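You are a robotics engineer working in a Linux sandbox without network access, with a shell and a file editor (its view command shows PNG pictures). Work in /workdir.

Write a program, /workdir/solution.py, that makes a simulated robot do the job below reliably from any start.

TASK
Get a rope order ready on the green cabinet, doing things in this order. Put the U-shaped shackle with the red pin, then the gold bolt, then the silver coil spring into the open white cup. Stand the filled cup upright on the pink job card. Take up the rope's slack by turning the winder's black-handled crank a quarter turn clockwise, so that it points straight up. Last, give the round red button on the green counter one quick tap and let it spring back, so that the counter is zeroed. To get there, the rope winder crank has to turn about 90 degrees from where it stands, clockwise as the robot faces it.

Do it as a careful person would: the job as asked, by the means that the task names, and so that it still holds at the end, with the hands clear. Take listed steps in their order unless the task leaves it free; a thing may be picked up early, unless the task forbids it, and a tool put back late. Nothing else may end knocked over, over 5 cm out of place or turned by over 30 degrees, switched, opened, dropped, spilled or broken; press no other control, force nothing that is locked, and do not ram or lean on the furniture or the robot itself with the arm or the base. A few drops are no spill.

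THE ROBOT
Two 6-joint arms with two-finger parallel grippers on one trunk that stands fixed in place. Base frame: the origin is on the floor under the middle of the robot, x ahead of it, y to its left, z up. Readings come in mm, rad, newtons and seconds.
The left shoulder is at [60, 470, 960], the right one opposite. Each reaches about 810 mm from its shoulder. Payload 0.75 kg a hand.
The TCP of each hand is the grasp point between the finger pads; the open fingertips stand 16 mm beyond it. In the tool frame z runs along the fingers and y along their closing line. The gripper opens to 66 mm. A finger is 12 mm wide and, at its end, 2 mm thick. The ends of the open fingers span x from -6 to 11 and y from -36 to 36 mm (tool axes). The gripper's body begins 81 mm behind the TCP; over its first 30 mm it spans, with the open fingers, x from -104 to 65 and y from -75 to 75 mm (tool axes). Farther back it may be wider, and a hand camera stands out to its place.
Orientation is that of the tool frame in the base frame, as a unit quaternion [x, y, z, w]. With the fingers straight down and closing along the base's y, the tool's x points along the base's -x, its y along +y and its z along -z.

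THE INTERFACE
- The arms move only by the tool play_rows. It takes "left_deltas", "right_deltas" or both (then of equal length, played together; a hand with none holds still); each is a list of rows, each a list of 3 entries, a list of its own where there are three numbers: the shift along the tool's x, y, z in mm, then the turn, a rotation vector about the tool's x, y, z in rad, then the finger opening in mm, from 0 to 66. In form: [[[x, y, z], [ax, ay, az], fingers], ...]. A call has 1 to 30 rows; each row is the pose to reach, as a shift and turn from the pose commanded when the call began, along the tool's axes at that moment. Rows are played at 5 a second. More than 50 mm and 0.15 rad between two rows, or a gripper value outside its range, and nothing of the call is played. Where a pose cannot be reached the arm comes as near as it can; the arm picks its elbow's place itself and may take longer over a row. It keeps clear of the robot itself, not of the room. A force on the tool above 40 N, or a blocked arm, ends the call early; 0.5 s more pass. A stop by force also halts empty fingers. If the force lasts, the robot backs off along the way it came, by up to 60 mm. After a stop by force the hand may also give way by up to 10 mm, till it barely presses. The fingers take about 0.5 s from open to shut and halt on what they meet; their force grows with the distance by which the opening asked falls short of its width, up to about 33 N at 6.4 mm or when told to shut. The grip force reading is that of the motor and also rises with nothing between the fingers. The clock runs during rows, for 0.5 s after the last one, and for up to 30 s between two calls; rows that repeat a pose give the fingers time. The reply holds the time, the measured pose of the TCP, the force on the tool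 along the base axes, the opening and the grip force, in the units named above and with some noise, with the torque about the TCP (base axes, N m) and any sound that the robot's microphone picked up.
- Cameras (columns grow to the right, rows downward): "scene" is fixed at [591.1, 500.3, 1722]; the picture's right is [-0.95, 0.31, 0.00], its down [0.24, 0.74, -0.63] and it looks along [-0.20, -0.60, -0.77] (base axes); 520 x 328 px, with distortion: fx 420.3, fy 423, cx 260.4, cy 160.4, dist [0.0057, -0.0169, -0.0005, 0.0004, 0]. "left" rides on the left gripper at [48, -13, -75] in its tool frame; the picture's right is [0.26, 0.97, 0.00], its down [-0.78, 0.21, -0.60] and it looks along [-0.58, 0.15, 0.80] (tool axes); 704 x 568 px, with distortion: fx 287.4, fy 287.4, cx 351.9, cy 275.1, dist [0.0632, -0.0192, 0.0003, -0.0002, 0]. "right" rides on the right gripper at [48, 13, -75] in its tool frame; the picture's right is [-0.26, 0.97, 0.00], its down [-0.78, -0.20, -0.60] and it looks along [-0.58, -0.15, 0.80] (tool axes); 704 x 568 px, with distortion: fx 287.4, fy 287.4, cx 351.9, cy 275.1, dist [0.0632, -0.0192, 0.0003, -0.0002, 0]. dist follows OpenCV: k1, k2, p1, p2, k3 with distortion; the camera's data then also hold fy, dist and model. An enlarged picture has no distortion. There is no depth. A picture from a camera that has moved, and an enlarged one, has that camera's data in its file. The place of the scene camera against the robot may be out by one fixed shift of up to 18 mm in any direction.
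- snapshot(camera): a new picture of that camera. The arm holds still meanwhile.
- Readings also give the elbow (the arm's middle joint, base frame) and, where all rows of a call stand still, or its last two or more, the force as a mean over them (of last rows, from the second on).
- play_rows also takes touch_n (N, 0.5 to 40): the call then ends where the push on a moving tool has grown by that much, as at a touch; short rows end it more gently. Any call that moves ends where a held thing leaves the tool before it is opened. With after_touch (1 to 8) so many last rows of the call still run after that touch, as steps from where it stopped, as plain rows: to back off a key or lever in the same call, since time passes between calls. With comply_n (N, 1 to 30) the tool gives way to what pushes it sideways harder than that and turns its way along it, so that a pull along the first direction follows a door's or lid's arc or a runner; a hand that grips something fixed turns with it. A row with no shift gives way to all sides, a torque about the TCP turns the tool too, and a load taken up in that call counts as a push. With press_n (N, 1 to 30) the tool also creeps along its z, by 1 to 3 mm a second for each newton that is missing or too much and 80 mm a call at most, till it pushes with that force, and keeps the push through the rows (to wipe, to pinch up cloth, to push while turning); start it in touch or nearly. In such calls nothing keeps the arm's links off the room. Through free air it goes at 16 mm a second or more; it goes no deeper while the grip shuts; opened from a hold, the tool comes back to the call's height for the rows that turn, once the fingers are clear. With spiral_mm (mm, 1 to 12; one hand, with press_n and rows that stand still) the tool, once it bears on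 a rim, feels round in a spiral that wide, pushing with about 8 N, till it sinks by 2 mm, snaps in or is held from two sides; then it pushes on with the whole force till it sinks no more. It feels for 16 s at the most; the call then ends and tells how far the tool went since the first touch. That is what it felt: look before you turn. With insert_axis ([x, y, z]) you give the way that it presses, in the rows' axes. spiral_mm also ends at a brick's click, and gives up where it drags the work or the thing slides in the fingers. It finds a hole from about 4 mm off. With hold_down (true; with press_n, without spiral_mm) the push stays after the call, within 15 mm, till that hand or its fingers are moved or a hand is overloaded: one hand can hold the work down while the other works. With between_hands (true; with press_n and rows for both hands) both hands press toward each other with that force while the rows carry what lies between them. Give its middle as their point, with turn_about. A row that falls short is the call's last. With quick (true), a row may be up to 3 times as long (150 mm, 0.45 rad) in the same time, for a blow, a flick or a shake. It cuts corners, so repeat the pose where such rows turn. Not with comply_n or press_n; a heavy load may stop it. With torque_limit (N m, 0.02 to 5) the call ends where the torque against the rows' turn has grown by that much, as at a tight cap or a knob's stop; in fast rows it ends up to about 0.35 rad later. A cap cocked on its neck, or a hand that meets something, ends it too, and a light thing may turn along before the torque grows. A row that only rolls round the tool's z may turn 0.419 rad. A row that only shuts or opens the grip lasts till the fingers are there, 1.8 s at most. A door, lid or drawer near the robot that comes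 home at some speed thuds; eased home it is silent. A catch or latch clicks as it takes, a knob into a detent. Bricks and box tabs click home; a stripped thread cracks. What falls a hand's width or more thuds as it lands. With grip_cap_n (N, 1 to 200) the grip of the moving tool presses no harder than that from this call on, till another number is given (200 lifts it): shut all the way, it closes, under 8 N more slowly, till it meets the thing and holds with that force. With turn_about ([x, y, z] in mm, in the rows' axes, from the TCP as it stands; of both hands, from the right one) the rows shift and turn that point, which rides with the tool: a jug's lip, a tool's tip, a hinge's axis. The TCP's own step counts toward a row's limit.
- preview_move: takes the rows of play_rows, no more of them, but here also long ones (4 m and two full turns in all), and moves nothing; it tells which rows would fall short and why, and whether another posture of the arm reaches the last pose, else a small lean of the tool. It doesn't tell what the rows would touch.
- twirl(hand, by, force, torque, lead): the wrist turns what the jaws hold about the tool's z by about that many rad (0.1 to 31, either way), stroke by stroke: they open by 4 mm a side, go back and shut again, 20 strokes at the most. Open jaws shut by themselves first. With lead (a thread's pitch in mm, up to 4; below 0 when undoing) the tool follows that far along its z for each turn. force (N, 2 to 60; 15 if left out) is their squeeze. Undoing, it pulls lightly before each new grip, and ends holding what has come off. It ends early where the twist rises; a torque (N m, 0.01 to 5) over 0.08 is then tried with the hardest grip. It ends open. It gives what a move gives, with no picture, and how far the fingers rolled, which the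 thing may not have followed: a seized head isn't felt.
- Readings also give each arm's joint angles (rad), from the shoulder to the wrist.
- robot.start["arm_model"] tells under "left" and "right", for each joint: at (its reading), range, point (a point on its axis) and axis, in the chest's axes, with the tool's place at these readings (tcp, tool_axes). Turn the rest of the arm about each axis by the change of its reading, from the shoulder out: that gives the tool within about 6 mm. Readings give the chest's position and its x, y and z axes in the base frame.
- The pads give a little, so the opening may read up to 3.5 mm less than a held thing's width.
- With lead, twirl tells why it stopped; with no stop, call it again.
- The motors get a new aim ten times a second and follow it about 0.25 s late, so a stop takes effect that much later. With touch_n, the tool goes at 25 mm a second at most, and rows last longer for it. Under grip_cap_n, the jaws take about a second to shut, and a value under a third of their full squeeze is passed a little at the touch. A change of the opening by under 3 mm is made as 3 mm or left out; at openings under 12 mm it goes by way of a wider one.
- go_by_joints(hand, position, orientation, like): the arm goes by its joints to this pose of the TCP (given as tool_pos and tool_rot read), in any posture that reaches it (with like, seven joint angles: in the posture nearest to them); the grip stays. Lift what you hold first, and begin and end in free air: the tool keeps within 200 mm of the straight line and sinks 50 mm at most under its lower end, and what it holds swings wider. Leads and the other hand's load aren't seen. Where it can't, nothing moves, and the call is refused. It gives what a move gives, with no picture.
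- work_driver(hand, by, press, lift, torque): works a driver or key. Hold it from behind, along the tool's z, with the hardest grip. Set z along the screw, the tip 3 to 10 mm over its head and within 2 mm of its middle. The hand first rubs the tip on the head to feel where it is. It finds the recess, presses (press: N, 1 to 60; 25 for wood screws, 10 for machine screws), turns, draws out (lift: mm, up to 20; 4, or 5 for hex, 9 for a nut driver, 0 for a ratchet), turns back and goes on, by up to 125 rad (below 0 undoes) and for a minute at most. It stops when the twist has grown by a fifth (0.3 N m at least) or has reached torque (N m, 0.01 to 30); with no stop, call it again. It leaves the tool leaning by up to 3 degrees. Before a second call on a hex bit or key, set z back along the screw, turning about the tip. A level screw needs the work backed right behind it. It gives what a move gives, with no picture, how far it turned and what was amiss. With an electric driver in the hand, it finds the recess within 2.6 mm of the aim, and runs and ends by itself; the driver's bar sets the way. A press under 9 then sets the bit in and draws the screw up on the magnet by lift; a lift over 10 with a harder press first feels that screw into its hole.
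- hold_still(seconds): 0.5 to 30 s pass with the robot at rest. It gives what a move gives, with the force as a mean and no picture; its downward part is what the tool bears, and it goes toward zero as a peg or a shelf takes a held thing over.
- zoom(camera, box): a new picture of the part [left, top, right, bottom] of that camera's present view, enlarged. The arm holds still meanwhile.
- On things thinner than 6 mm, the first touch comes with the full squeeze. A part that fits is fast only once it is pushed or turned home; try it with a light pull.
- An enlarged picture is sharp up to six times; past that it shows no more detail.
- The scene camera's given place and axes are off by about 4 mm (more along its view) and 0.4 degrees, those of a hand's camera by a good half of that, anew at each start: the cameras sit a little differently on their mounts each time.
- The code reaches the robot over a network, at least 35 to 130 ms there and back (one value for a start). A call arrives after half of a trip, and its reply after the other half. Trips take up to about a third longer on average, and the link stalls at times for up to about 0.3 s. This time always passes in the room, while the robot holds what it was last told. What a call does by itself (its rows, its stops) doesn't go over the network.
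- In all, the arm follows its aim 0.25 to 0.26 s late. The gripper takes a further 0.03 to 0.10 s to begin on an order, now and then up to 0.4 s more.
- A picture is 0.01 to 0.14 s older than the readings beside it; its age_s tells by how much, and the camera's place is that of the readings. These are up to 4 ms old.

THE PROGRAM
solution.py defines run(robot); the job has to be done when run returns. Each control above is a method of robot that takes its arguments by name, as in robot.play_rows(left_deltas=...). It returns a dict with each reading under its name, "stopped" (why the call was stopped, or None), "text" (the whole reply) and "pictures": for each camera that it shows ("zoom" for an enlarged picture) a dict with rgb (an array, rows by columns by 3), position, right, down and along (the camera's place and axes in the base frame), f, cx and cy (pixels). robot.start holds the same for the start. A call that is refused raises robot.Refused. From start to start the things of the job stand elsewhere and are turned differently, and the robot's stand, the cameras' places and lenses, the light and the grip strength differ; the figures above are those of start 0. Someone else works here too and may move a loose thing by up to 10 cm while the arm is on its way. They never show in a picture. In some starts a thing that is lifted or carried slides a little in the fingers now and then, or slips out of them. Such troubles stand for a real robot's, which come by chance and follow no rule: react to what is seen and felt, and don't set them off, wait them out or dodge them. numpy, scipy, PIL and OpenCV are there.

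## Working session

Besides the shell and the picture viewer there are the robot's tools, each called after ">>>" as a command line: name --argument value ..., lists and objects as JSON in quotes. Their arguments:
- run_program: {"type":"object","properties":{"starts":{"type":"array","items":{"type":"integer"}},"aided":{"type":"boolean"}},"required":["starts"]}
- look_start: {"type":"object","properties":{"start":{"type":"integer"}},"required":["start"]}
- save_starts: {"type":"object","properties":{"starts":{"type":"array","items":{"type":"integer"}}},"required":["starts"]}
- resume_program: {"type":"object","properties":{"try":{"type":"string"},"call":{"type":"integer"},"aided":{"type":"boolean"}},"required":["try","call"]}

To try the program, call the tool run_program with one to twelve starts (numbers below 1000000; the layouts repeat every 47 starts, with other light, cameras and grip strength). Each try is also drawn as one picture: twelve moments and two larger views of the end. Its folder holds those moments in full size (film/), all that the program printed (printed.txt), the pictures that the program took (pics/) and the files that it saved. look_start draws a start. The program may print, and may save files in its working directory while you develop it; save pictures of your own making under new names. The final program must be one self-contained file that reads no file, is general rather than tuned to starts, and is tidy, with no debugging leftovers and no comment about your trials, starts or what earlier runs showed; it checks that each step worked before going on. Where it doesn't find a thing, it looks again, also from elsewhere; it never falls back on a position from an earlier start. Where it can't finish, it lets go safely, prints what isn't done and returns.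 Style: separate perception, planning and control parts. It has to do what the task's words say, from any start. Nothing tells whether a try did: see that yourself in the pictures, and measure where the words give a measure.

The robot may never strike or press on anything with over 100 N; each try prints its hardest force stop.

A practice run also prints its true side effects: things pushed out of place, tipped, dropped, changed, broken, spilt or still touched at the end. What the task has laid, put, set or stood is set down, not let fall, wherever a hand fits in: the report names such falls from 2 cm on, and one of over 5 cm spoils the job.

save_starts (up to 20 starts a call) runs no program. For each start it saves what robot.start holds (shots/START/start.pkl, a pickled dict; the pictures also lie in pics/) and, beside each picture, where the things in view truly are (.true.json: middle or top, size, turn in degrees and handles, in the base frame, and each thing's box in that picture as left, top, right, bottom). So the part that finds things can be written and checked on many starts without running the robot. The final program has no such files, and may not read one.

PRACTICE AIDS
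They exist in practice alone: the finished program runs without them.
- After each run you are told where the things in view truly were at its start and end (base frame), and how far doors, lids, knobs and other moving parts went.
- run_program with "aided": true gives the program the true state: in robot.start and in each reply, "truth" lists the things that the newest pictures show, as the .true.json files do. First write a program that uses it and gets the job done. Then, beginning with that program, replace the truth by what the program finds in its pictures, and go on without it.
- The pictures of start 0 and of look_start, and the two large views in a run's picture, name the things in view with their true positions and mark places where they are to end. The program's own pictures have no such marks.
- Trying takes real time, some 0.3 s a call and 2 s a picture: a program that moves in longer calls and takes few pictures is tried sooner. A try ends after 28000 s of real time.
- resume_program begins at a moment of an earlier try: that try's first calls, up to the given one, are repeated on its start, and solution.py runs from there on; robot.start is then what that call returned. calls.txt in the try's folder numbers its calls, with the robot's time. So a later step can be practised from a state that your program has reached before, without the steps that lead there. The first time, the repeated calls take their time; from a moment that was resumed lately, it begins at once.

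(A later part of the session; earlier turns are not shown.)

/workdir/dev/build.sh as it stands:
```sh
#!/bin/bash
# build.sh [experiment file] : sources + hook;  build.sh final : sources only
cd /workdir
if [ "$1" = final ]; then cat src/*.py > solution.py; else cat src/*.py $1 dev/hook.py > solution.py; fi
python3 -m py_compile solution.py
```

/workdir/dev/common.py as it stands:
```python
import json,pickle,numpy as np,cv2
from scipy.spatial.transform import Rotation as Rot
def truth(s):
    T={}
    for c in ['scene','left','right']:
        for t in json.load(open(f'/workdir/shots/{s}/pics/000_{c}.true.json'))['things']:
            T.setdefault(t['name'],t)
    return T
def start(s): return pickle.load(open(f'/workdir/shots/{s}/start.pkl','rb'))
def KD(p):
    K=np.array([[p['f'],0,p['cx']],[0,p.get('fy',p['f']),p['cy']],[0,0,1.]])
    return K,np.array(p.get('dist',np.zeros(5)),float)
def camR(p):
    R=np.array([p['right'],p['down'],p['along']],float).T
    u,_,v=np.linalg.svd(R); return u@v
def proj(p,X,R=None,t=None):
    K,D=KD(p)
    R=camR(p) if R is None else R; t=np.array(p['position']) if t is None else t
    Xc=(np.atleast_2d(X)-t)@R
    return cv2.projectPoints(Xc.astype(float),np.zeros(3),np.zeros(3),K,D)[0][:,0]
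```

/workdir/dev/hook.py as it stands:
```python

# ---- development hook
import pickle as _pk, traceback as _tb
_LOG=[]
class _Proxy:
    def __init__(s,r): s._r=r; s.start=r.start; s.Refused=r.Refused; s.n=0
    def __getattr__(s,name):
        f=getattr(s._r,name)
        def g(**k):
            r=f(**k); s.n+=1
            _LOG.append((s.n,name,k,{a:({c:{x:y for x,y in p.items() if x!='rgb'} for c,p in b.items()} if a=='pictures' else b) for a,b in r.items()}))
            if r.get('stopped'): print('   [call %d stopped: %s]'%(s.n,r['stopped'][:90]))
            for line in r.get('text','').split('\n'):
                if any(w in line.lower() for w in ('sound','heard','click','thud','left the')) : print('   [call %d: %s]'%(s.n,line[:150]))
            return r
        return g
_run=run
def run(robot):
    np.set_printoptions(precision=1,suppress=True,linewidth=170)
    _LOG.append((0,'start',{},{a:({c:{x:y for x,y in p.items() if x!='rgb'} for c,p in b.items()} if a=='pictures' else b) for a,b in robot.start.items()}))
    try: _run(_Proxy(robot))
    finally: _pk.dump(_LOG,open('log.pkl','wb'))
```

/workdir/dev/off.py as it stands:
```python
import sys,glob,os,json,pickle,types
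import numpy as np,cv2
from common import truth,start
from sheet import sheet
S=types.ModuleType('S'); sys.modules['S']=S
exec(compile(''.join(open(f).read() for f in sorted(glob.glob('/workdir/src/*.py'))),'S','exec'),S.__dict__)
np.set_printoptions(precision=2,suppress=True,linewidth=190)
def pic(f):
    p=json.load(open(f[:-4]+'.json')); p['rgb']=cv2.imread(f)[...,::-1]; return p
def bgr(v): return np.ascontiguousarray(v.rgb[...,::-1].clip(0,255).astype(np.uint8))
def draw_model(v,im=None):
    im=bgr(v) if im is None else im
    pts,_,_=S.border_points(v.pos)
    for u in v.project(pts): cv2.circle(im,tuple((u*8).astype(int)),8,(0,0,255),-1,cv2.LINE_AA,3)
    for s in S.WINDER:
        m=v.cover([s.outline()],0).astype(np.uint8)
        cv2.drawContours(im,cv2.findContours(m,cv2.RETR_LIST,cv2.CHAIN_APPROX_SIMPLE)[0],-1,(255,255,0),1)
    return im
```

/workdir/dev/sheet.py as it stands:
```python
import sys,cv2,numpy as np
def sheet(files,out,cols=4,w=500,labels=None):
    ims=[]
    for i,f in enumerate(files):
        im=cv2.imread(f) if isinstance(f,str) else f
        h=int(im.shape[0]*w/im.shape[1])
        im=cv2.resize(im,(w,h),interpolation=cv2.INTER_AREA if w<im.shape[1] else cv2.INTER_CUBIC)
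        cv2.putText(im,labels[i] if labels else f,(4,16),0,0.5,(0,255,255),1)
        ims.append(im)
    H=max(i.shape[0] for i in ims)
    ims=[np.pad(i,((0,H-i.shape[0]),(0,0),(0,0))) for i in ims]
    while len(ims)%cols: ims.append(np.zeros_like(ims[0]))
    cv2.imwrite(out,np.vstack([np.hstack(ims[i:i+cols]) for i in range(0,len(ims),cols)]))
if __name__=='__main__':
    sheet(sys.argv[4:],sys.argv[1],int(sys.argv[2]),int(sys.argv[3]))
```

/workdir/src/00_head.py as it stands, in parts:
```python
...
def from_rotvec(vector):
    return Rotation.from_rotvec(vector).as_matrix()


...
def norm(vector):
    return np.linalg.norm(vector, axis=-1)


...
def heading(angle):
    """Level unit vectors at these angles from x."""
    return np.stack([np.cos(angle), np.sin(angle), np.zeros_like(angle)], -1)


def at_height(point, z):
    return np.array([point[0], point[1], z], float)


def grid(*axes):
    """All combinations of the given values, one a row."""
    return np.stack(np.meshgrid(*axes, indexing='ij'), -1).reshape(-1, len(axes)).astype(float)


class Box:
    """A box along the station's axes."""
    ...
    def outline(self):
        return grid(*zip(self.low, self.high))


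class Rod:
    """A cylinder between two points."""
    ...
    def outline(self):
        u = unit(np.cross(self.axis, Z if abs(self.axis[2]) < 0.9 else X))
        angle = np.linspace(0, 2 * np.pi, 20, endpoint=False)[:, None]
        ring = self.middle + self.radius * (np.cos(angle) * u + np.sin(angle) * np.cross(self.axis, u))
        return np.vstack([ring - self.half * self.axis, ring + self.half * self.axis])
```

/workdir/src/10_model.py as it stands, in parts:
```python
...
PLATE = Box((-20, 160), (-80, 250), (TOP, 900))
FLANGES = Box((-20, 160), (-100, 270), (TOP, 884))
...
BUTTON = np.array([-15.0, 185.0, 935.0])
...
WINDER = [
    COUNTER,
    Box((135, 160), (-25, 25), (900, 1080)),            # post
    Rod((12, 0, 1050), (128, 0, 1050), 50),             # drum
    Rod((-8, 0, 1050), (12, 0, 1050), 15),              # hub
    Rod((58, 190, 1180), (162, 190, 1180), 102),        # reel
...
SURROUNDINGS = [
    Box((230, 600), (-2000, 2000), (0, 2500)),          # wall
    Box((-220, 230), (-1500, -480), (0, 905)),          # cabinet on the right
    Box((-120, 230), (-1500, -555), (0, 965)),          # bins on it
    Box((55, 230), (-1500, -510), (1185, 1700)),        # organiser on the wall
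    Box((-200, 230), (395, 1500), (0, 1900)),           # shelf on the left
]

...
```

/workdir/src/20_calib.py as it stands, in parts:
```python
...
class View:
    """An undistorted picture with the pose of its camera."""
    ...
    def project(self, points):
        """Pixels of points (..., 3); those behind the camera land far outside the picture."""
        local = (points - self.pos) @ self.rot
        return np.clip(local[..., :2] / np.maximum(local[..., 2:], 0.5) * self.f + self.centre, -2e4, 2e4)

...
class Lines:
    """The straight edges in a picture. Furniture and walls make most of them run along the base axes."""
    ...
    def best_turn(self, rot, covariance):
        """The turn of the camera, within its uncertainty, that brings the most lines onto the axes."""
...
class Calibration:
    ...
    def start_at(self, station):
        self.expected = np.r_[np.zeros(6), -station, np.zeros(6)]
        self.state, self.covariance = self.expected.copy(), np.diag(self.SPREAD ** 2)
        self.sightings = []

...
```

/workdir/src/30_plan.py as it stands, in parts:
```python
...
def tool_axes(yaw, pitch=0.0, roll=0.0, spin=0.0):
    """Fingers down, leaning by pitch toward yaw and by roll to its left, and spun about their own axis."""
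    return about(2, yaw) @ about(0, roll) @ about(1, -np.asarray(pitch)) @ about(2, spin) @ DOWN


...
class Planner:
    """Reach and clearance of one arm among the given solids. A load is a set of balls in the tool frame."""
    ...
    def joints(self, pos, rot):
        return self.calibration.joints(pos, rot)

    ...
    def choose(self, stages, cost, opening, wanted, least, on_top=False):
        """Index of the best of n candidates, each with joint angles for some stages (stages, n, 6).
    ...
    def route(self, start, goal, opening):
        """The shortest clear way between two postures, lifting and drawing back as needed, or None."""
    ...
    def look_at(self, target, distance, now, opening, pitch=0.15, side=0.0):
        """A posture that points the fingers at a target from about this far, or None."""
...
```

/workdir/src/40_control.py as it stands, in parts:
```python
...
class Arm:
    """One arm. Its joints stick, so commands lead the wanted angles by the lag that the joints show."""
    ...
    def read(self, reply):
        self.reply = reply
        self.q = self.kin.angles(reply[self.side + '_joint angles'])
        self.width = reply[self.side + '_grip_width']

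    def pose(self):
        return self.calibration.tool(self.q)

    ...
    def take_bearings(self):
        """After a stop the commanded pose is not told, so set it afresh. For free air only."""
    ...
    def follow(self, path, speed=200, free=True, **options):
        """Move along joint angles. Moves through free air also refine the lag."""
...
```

View /workdir/view/a.png

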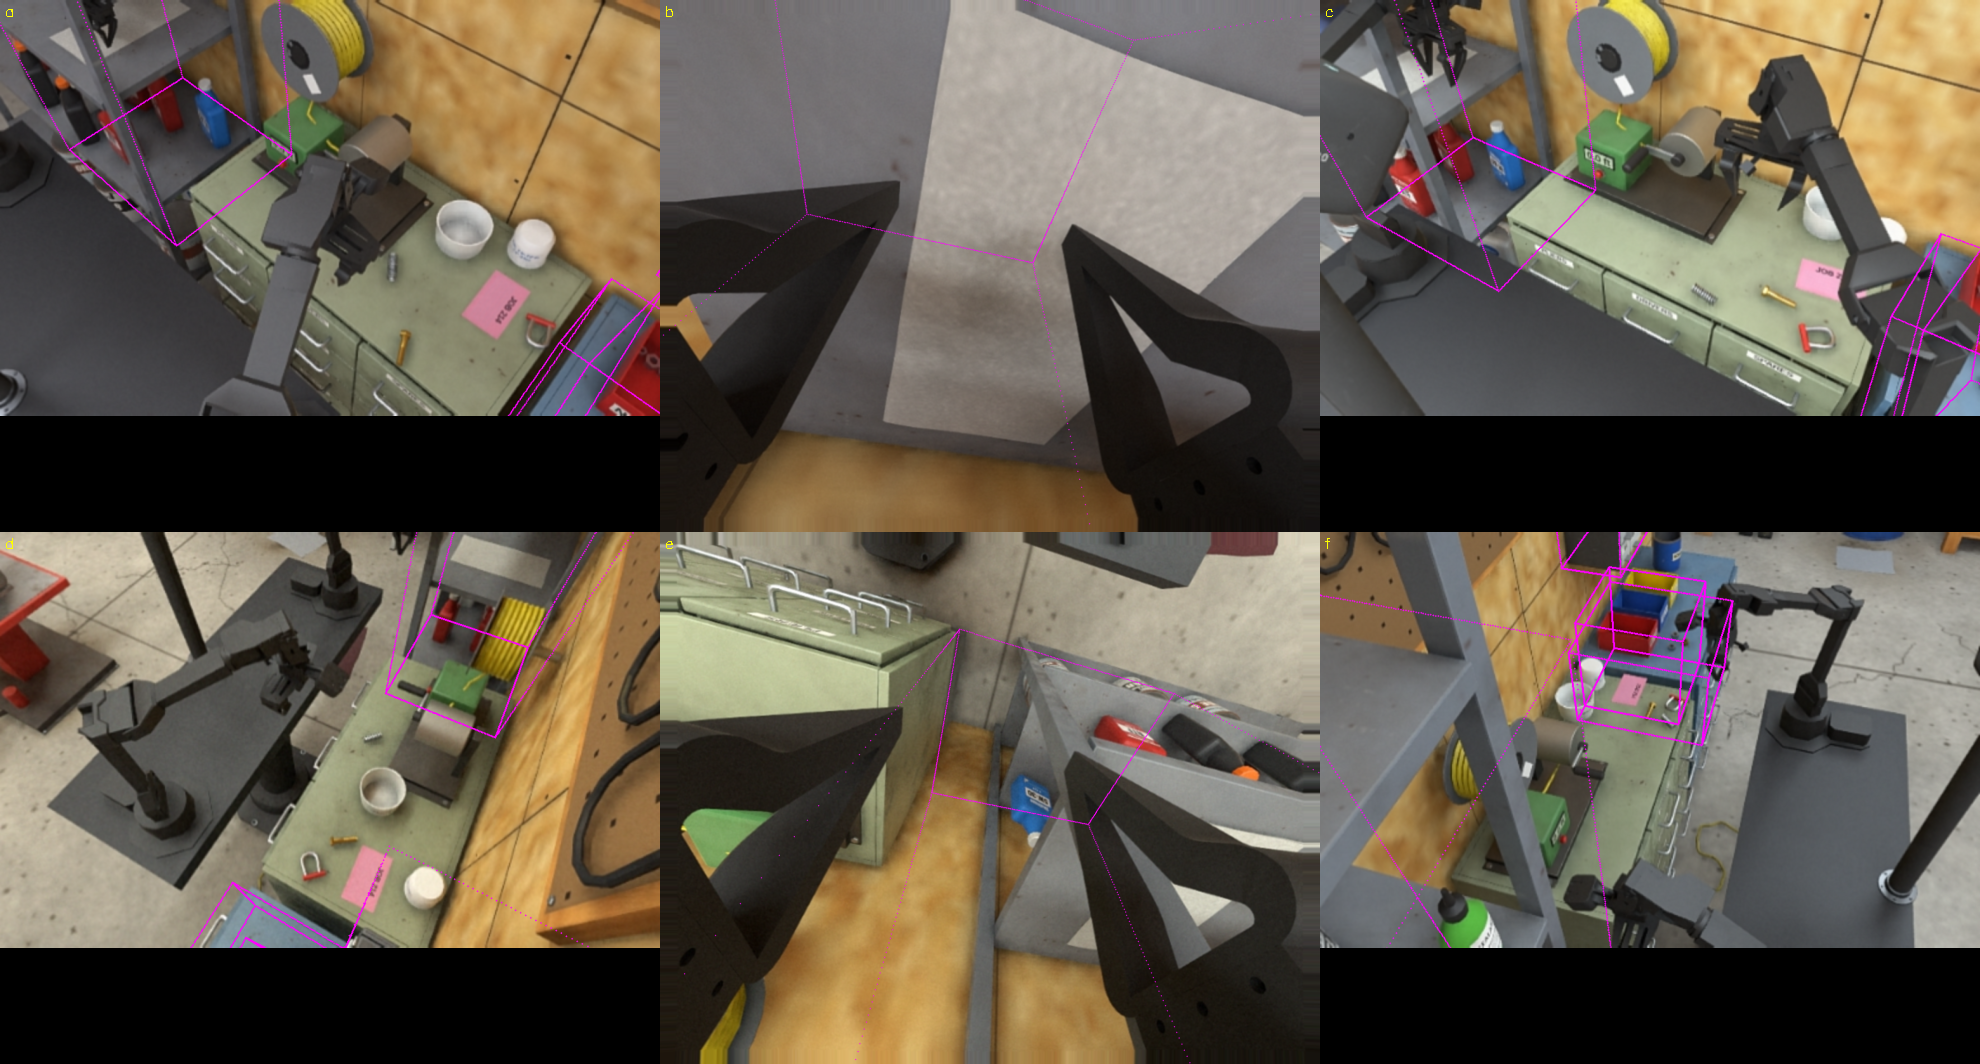

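```bash
cd /workdir/dev; cat > t6.py <<'E'
from off import *
out=[]
B=[S.Box((-190,-150),(500,540),(600,1700)),S.Box((170,210),(500,540),(600,1700)),S.Box((-190,210),(500,1400),(970,1000)),S.Box((-190,210),(500,1400),(1370,1400)),S.Box((66,230),(-1100,-520),(1195,1530))]
for s,c in ((16,'scene'),(45,'scene'),(37,'scene'),(12,'left'),(26,'left'),(37,'left'),(2,'scene'),(40,'scene'),(30,'right')):
    d=start(s); pv=np.array(truth(s)['rope winder crank']['pivot'])*[1,1,0]
    v=S.View(d['pictures'][c]); v.pos=v.pos-pv; im=cv2.resize(bgr(v),None,fx=2,fy=2)
    if c!='scene':
        for sg in (3,.7):
            L=S.Lines(v); w,b=L.best_turn(v.rot,np.eye(3)*np.radians(sg)**2); v.rot=S.from_rotvec(w)@v.rot
    for b in B:
        C=b.outline()
        for i in range(8):
            for j in (1,2,4):
                if not i&j:
                    for u in v.project(np.linspace(C[i],C[i|j],200)): cv2.circle(im,tuple((u*2).astype(int)),1,(255,0,255),-1)
    out.append(im)
sheet(out,'../view/a.png',3,660,list('abcdefghi'))
E
python3 t6.py
```

```text
(no output)
```

View /workdir/view/a.png

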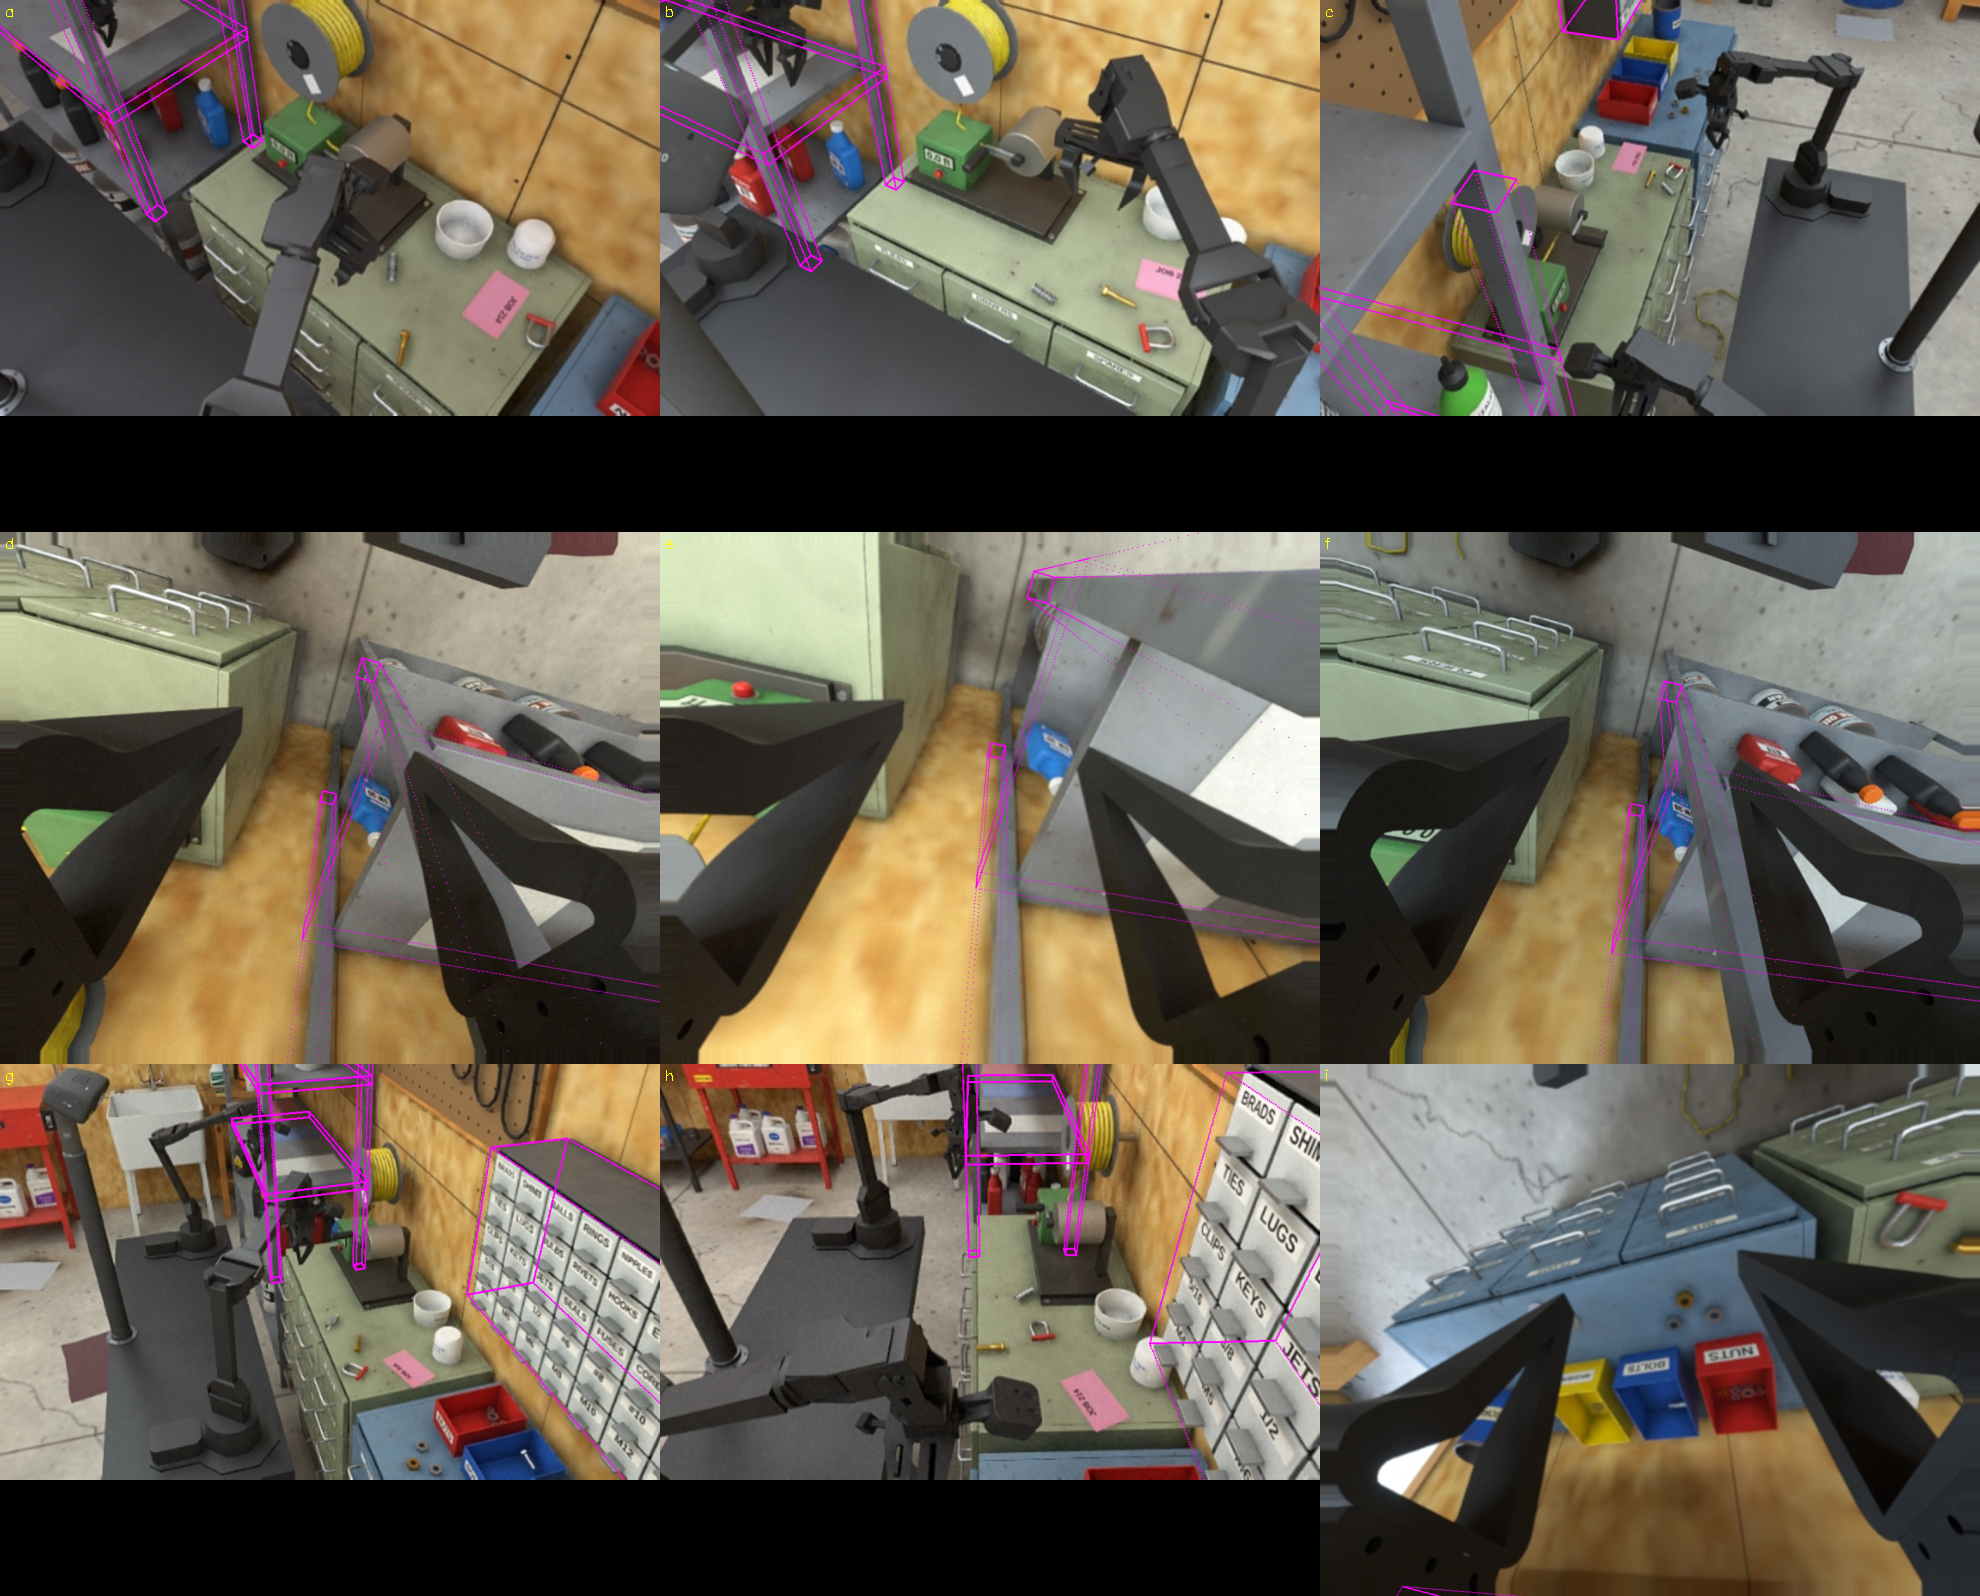

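```bash
cd /workdir; python3 - <<'E'
s=open('src/10_model.py').read()
s=s.replace("""    Box((-200, 230), (395, 1500), (0, 1900)),           # shelf on the left
""","""    Box((-195, -145), (515, 565), (0, 2000)),           # shelf on the left: post, lower and upper boards
    Box((-195, 230), (530, 1500), (0, 1005)),
    Box((-195, 230), (530, 1500), (1365, 2000)),
""")
open('src/10_model.py','w').write(s)
s=open('src/30_plan.py').read()
s=s.rstrip()+'''

    def rest_near(self, place, opening):
        """A posture with the hand drawn in and hanging as near to a place as it can, or None."""
        yaw, out, z = grid(np.radians(np.arange(-60, 81, 10)), [200, 240, 280, 330], [1110, 1150]).T
        pos = at_height(self.shoulder, 0) + out[:, None] * heading(yaw) + z[:, None] * Z
        q = self.joints(pos, tool_axes(yaw))
        index, _ = self.choose(q[None], (norm(pos - place) / 150) ** 2, opening, 50, 25)
        return None if index is None else q[index]


'''
open('src/30_plan.py','w').write(s)
E
cat > dev/x_survey.py <<'E'
def run(robot):
    T={t['name']:t for t in robot.start['truth']}
    arms={h:Arm(robot,h) for h in ('left','right')}
    pv=np.array(T['rope winder crank']['pivot'])*[1,1,0]
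    for a in arms.values(): a.calibration.start_at(pv+[8,-10,0]); a.take_bearings()
    fixed=[FLANGES,PLATE]+WINDER+SURROUNDINGS+[Rod((-82,70,1050),(0,70,1050),12),Rod((-5,0,1050),(-5,70,1050),10),Box((-170,220),(-440,-100),(880,955))]
    L,R=arms['left'],arms['right']
    def go(a,q):
        path=None if q is None else Planner(a.calibration,fixed).route(a.q,q,66)
        if path is None: print('no way',q is None); return False
        a.follow(path); return True
    def look(a,t,d,**k):
        if go(a,Planner(a.calibration,fixed).look_at(np.array(t,float),d,a.q,66,**k)): a.look()
    if L.pose()[0][1]<250: go(L,Planner(L.calibration,fixed).rest_near(np.array([-220,340,1130]),66)); L.look()
    look(R,(-70,-300,880),260,pitch=0.1)
    look(R,(110,-330,880),280,pitch=0.5,side=-0.3)
    look(R,(100,-200,880),280,pitch=0.5,side=0.2)
    look(R,(-70,-100,880),240,pitch=0.25,side=0.3)
    for t in R.reply['truth']: T.setdefault(t['name'],t)
    for n in ('shackle','hex bolt','coil spring','stain cup','index card'):
        if n in T: look(R,np.array(T[n]['centre'])-pv,170 if n in('stain cup','index card') else 115)
    go(R,Planner(R.calibration,fixed).rest_near(np.array([-220,-380,1130]),66))
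    look(L,(-20,220,880),230,pitch=0.4)
    look(L,(-45,70,1050),120,pitch=0.8)
    look(L,BUTTON,110,pitch=0.9)
    look(L,(-20,30,1070),160,pitch=1.1,side=0.5)
E
dev/build.sh dev/x_survey.py
```

```text
(no output)
```

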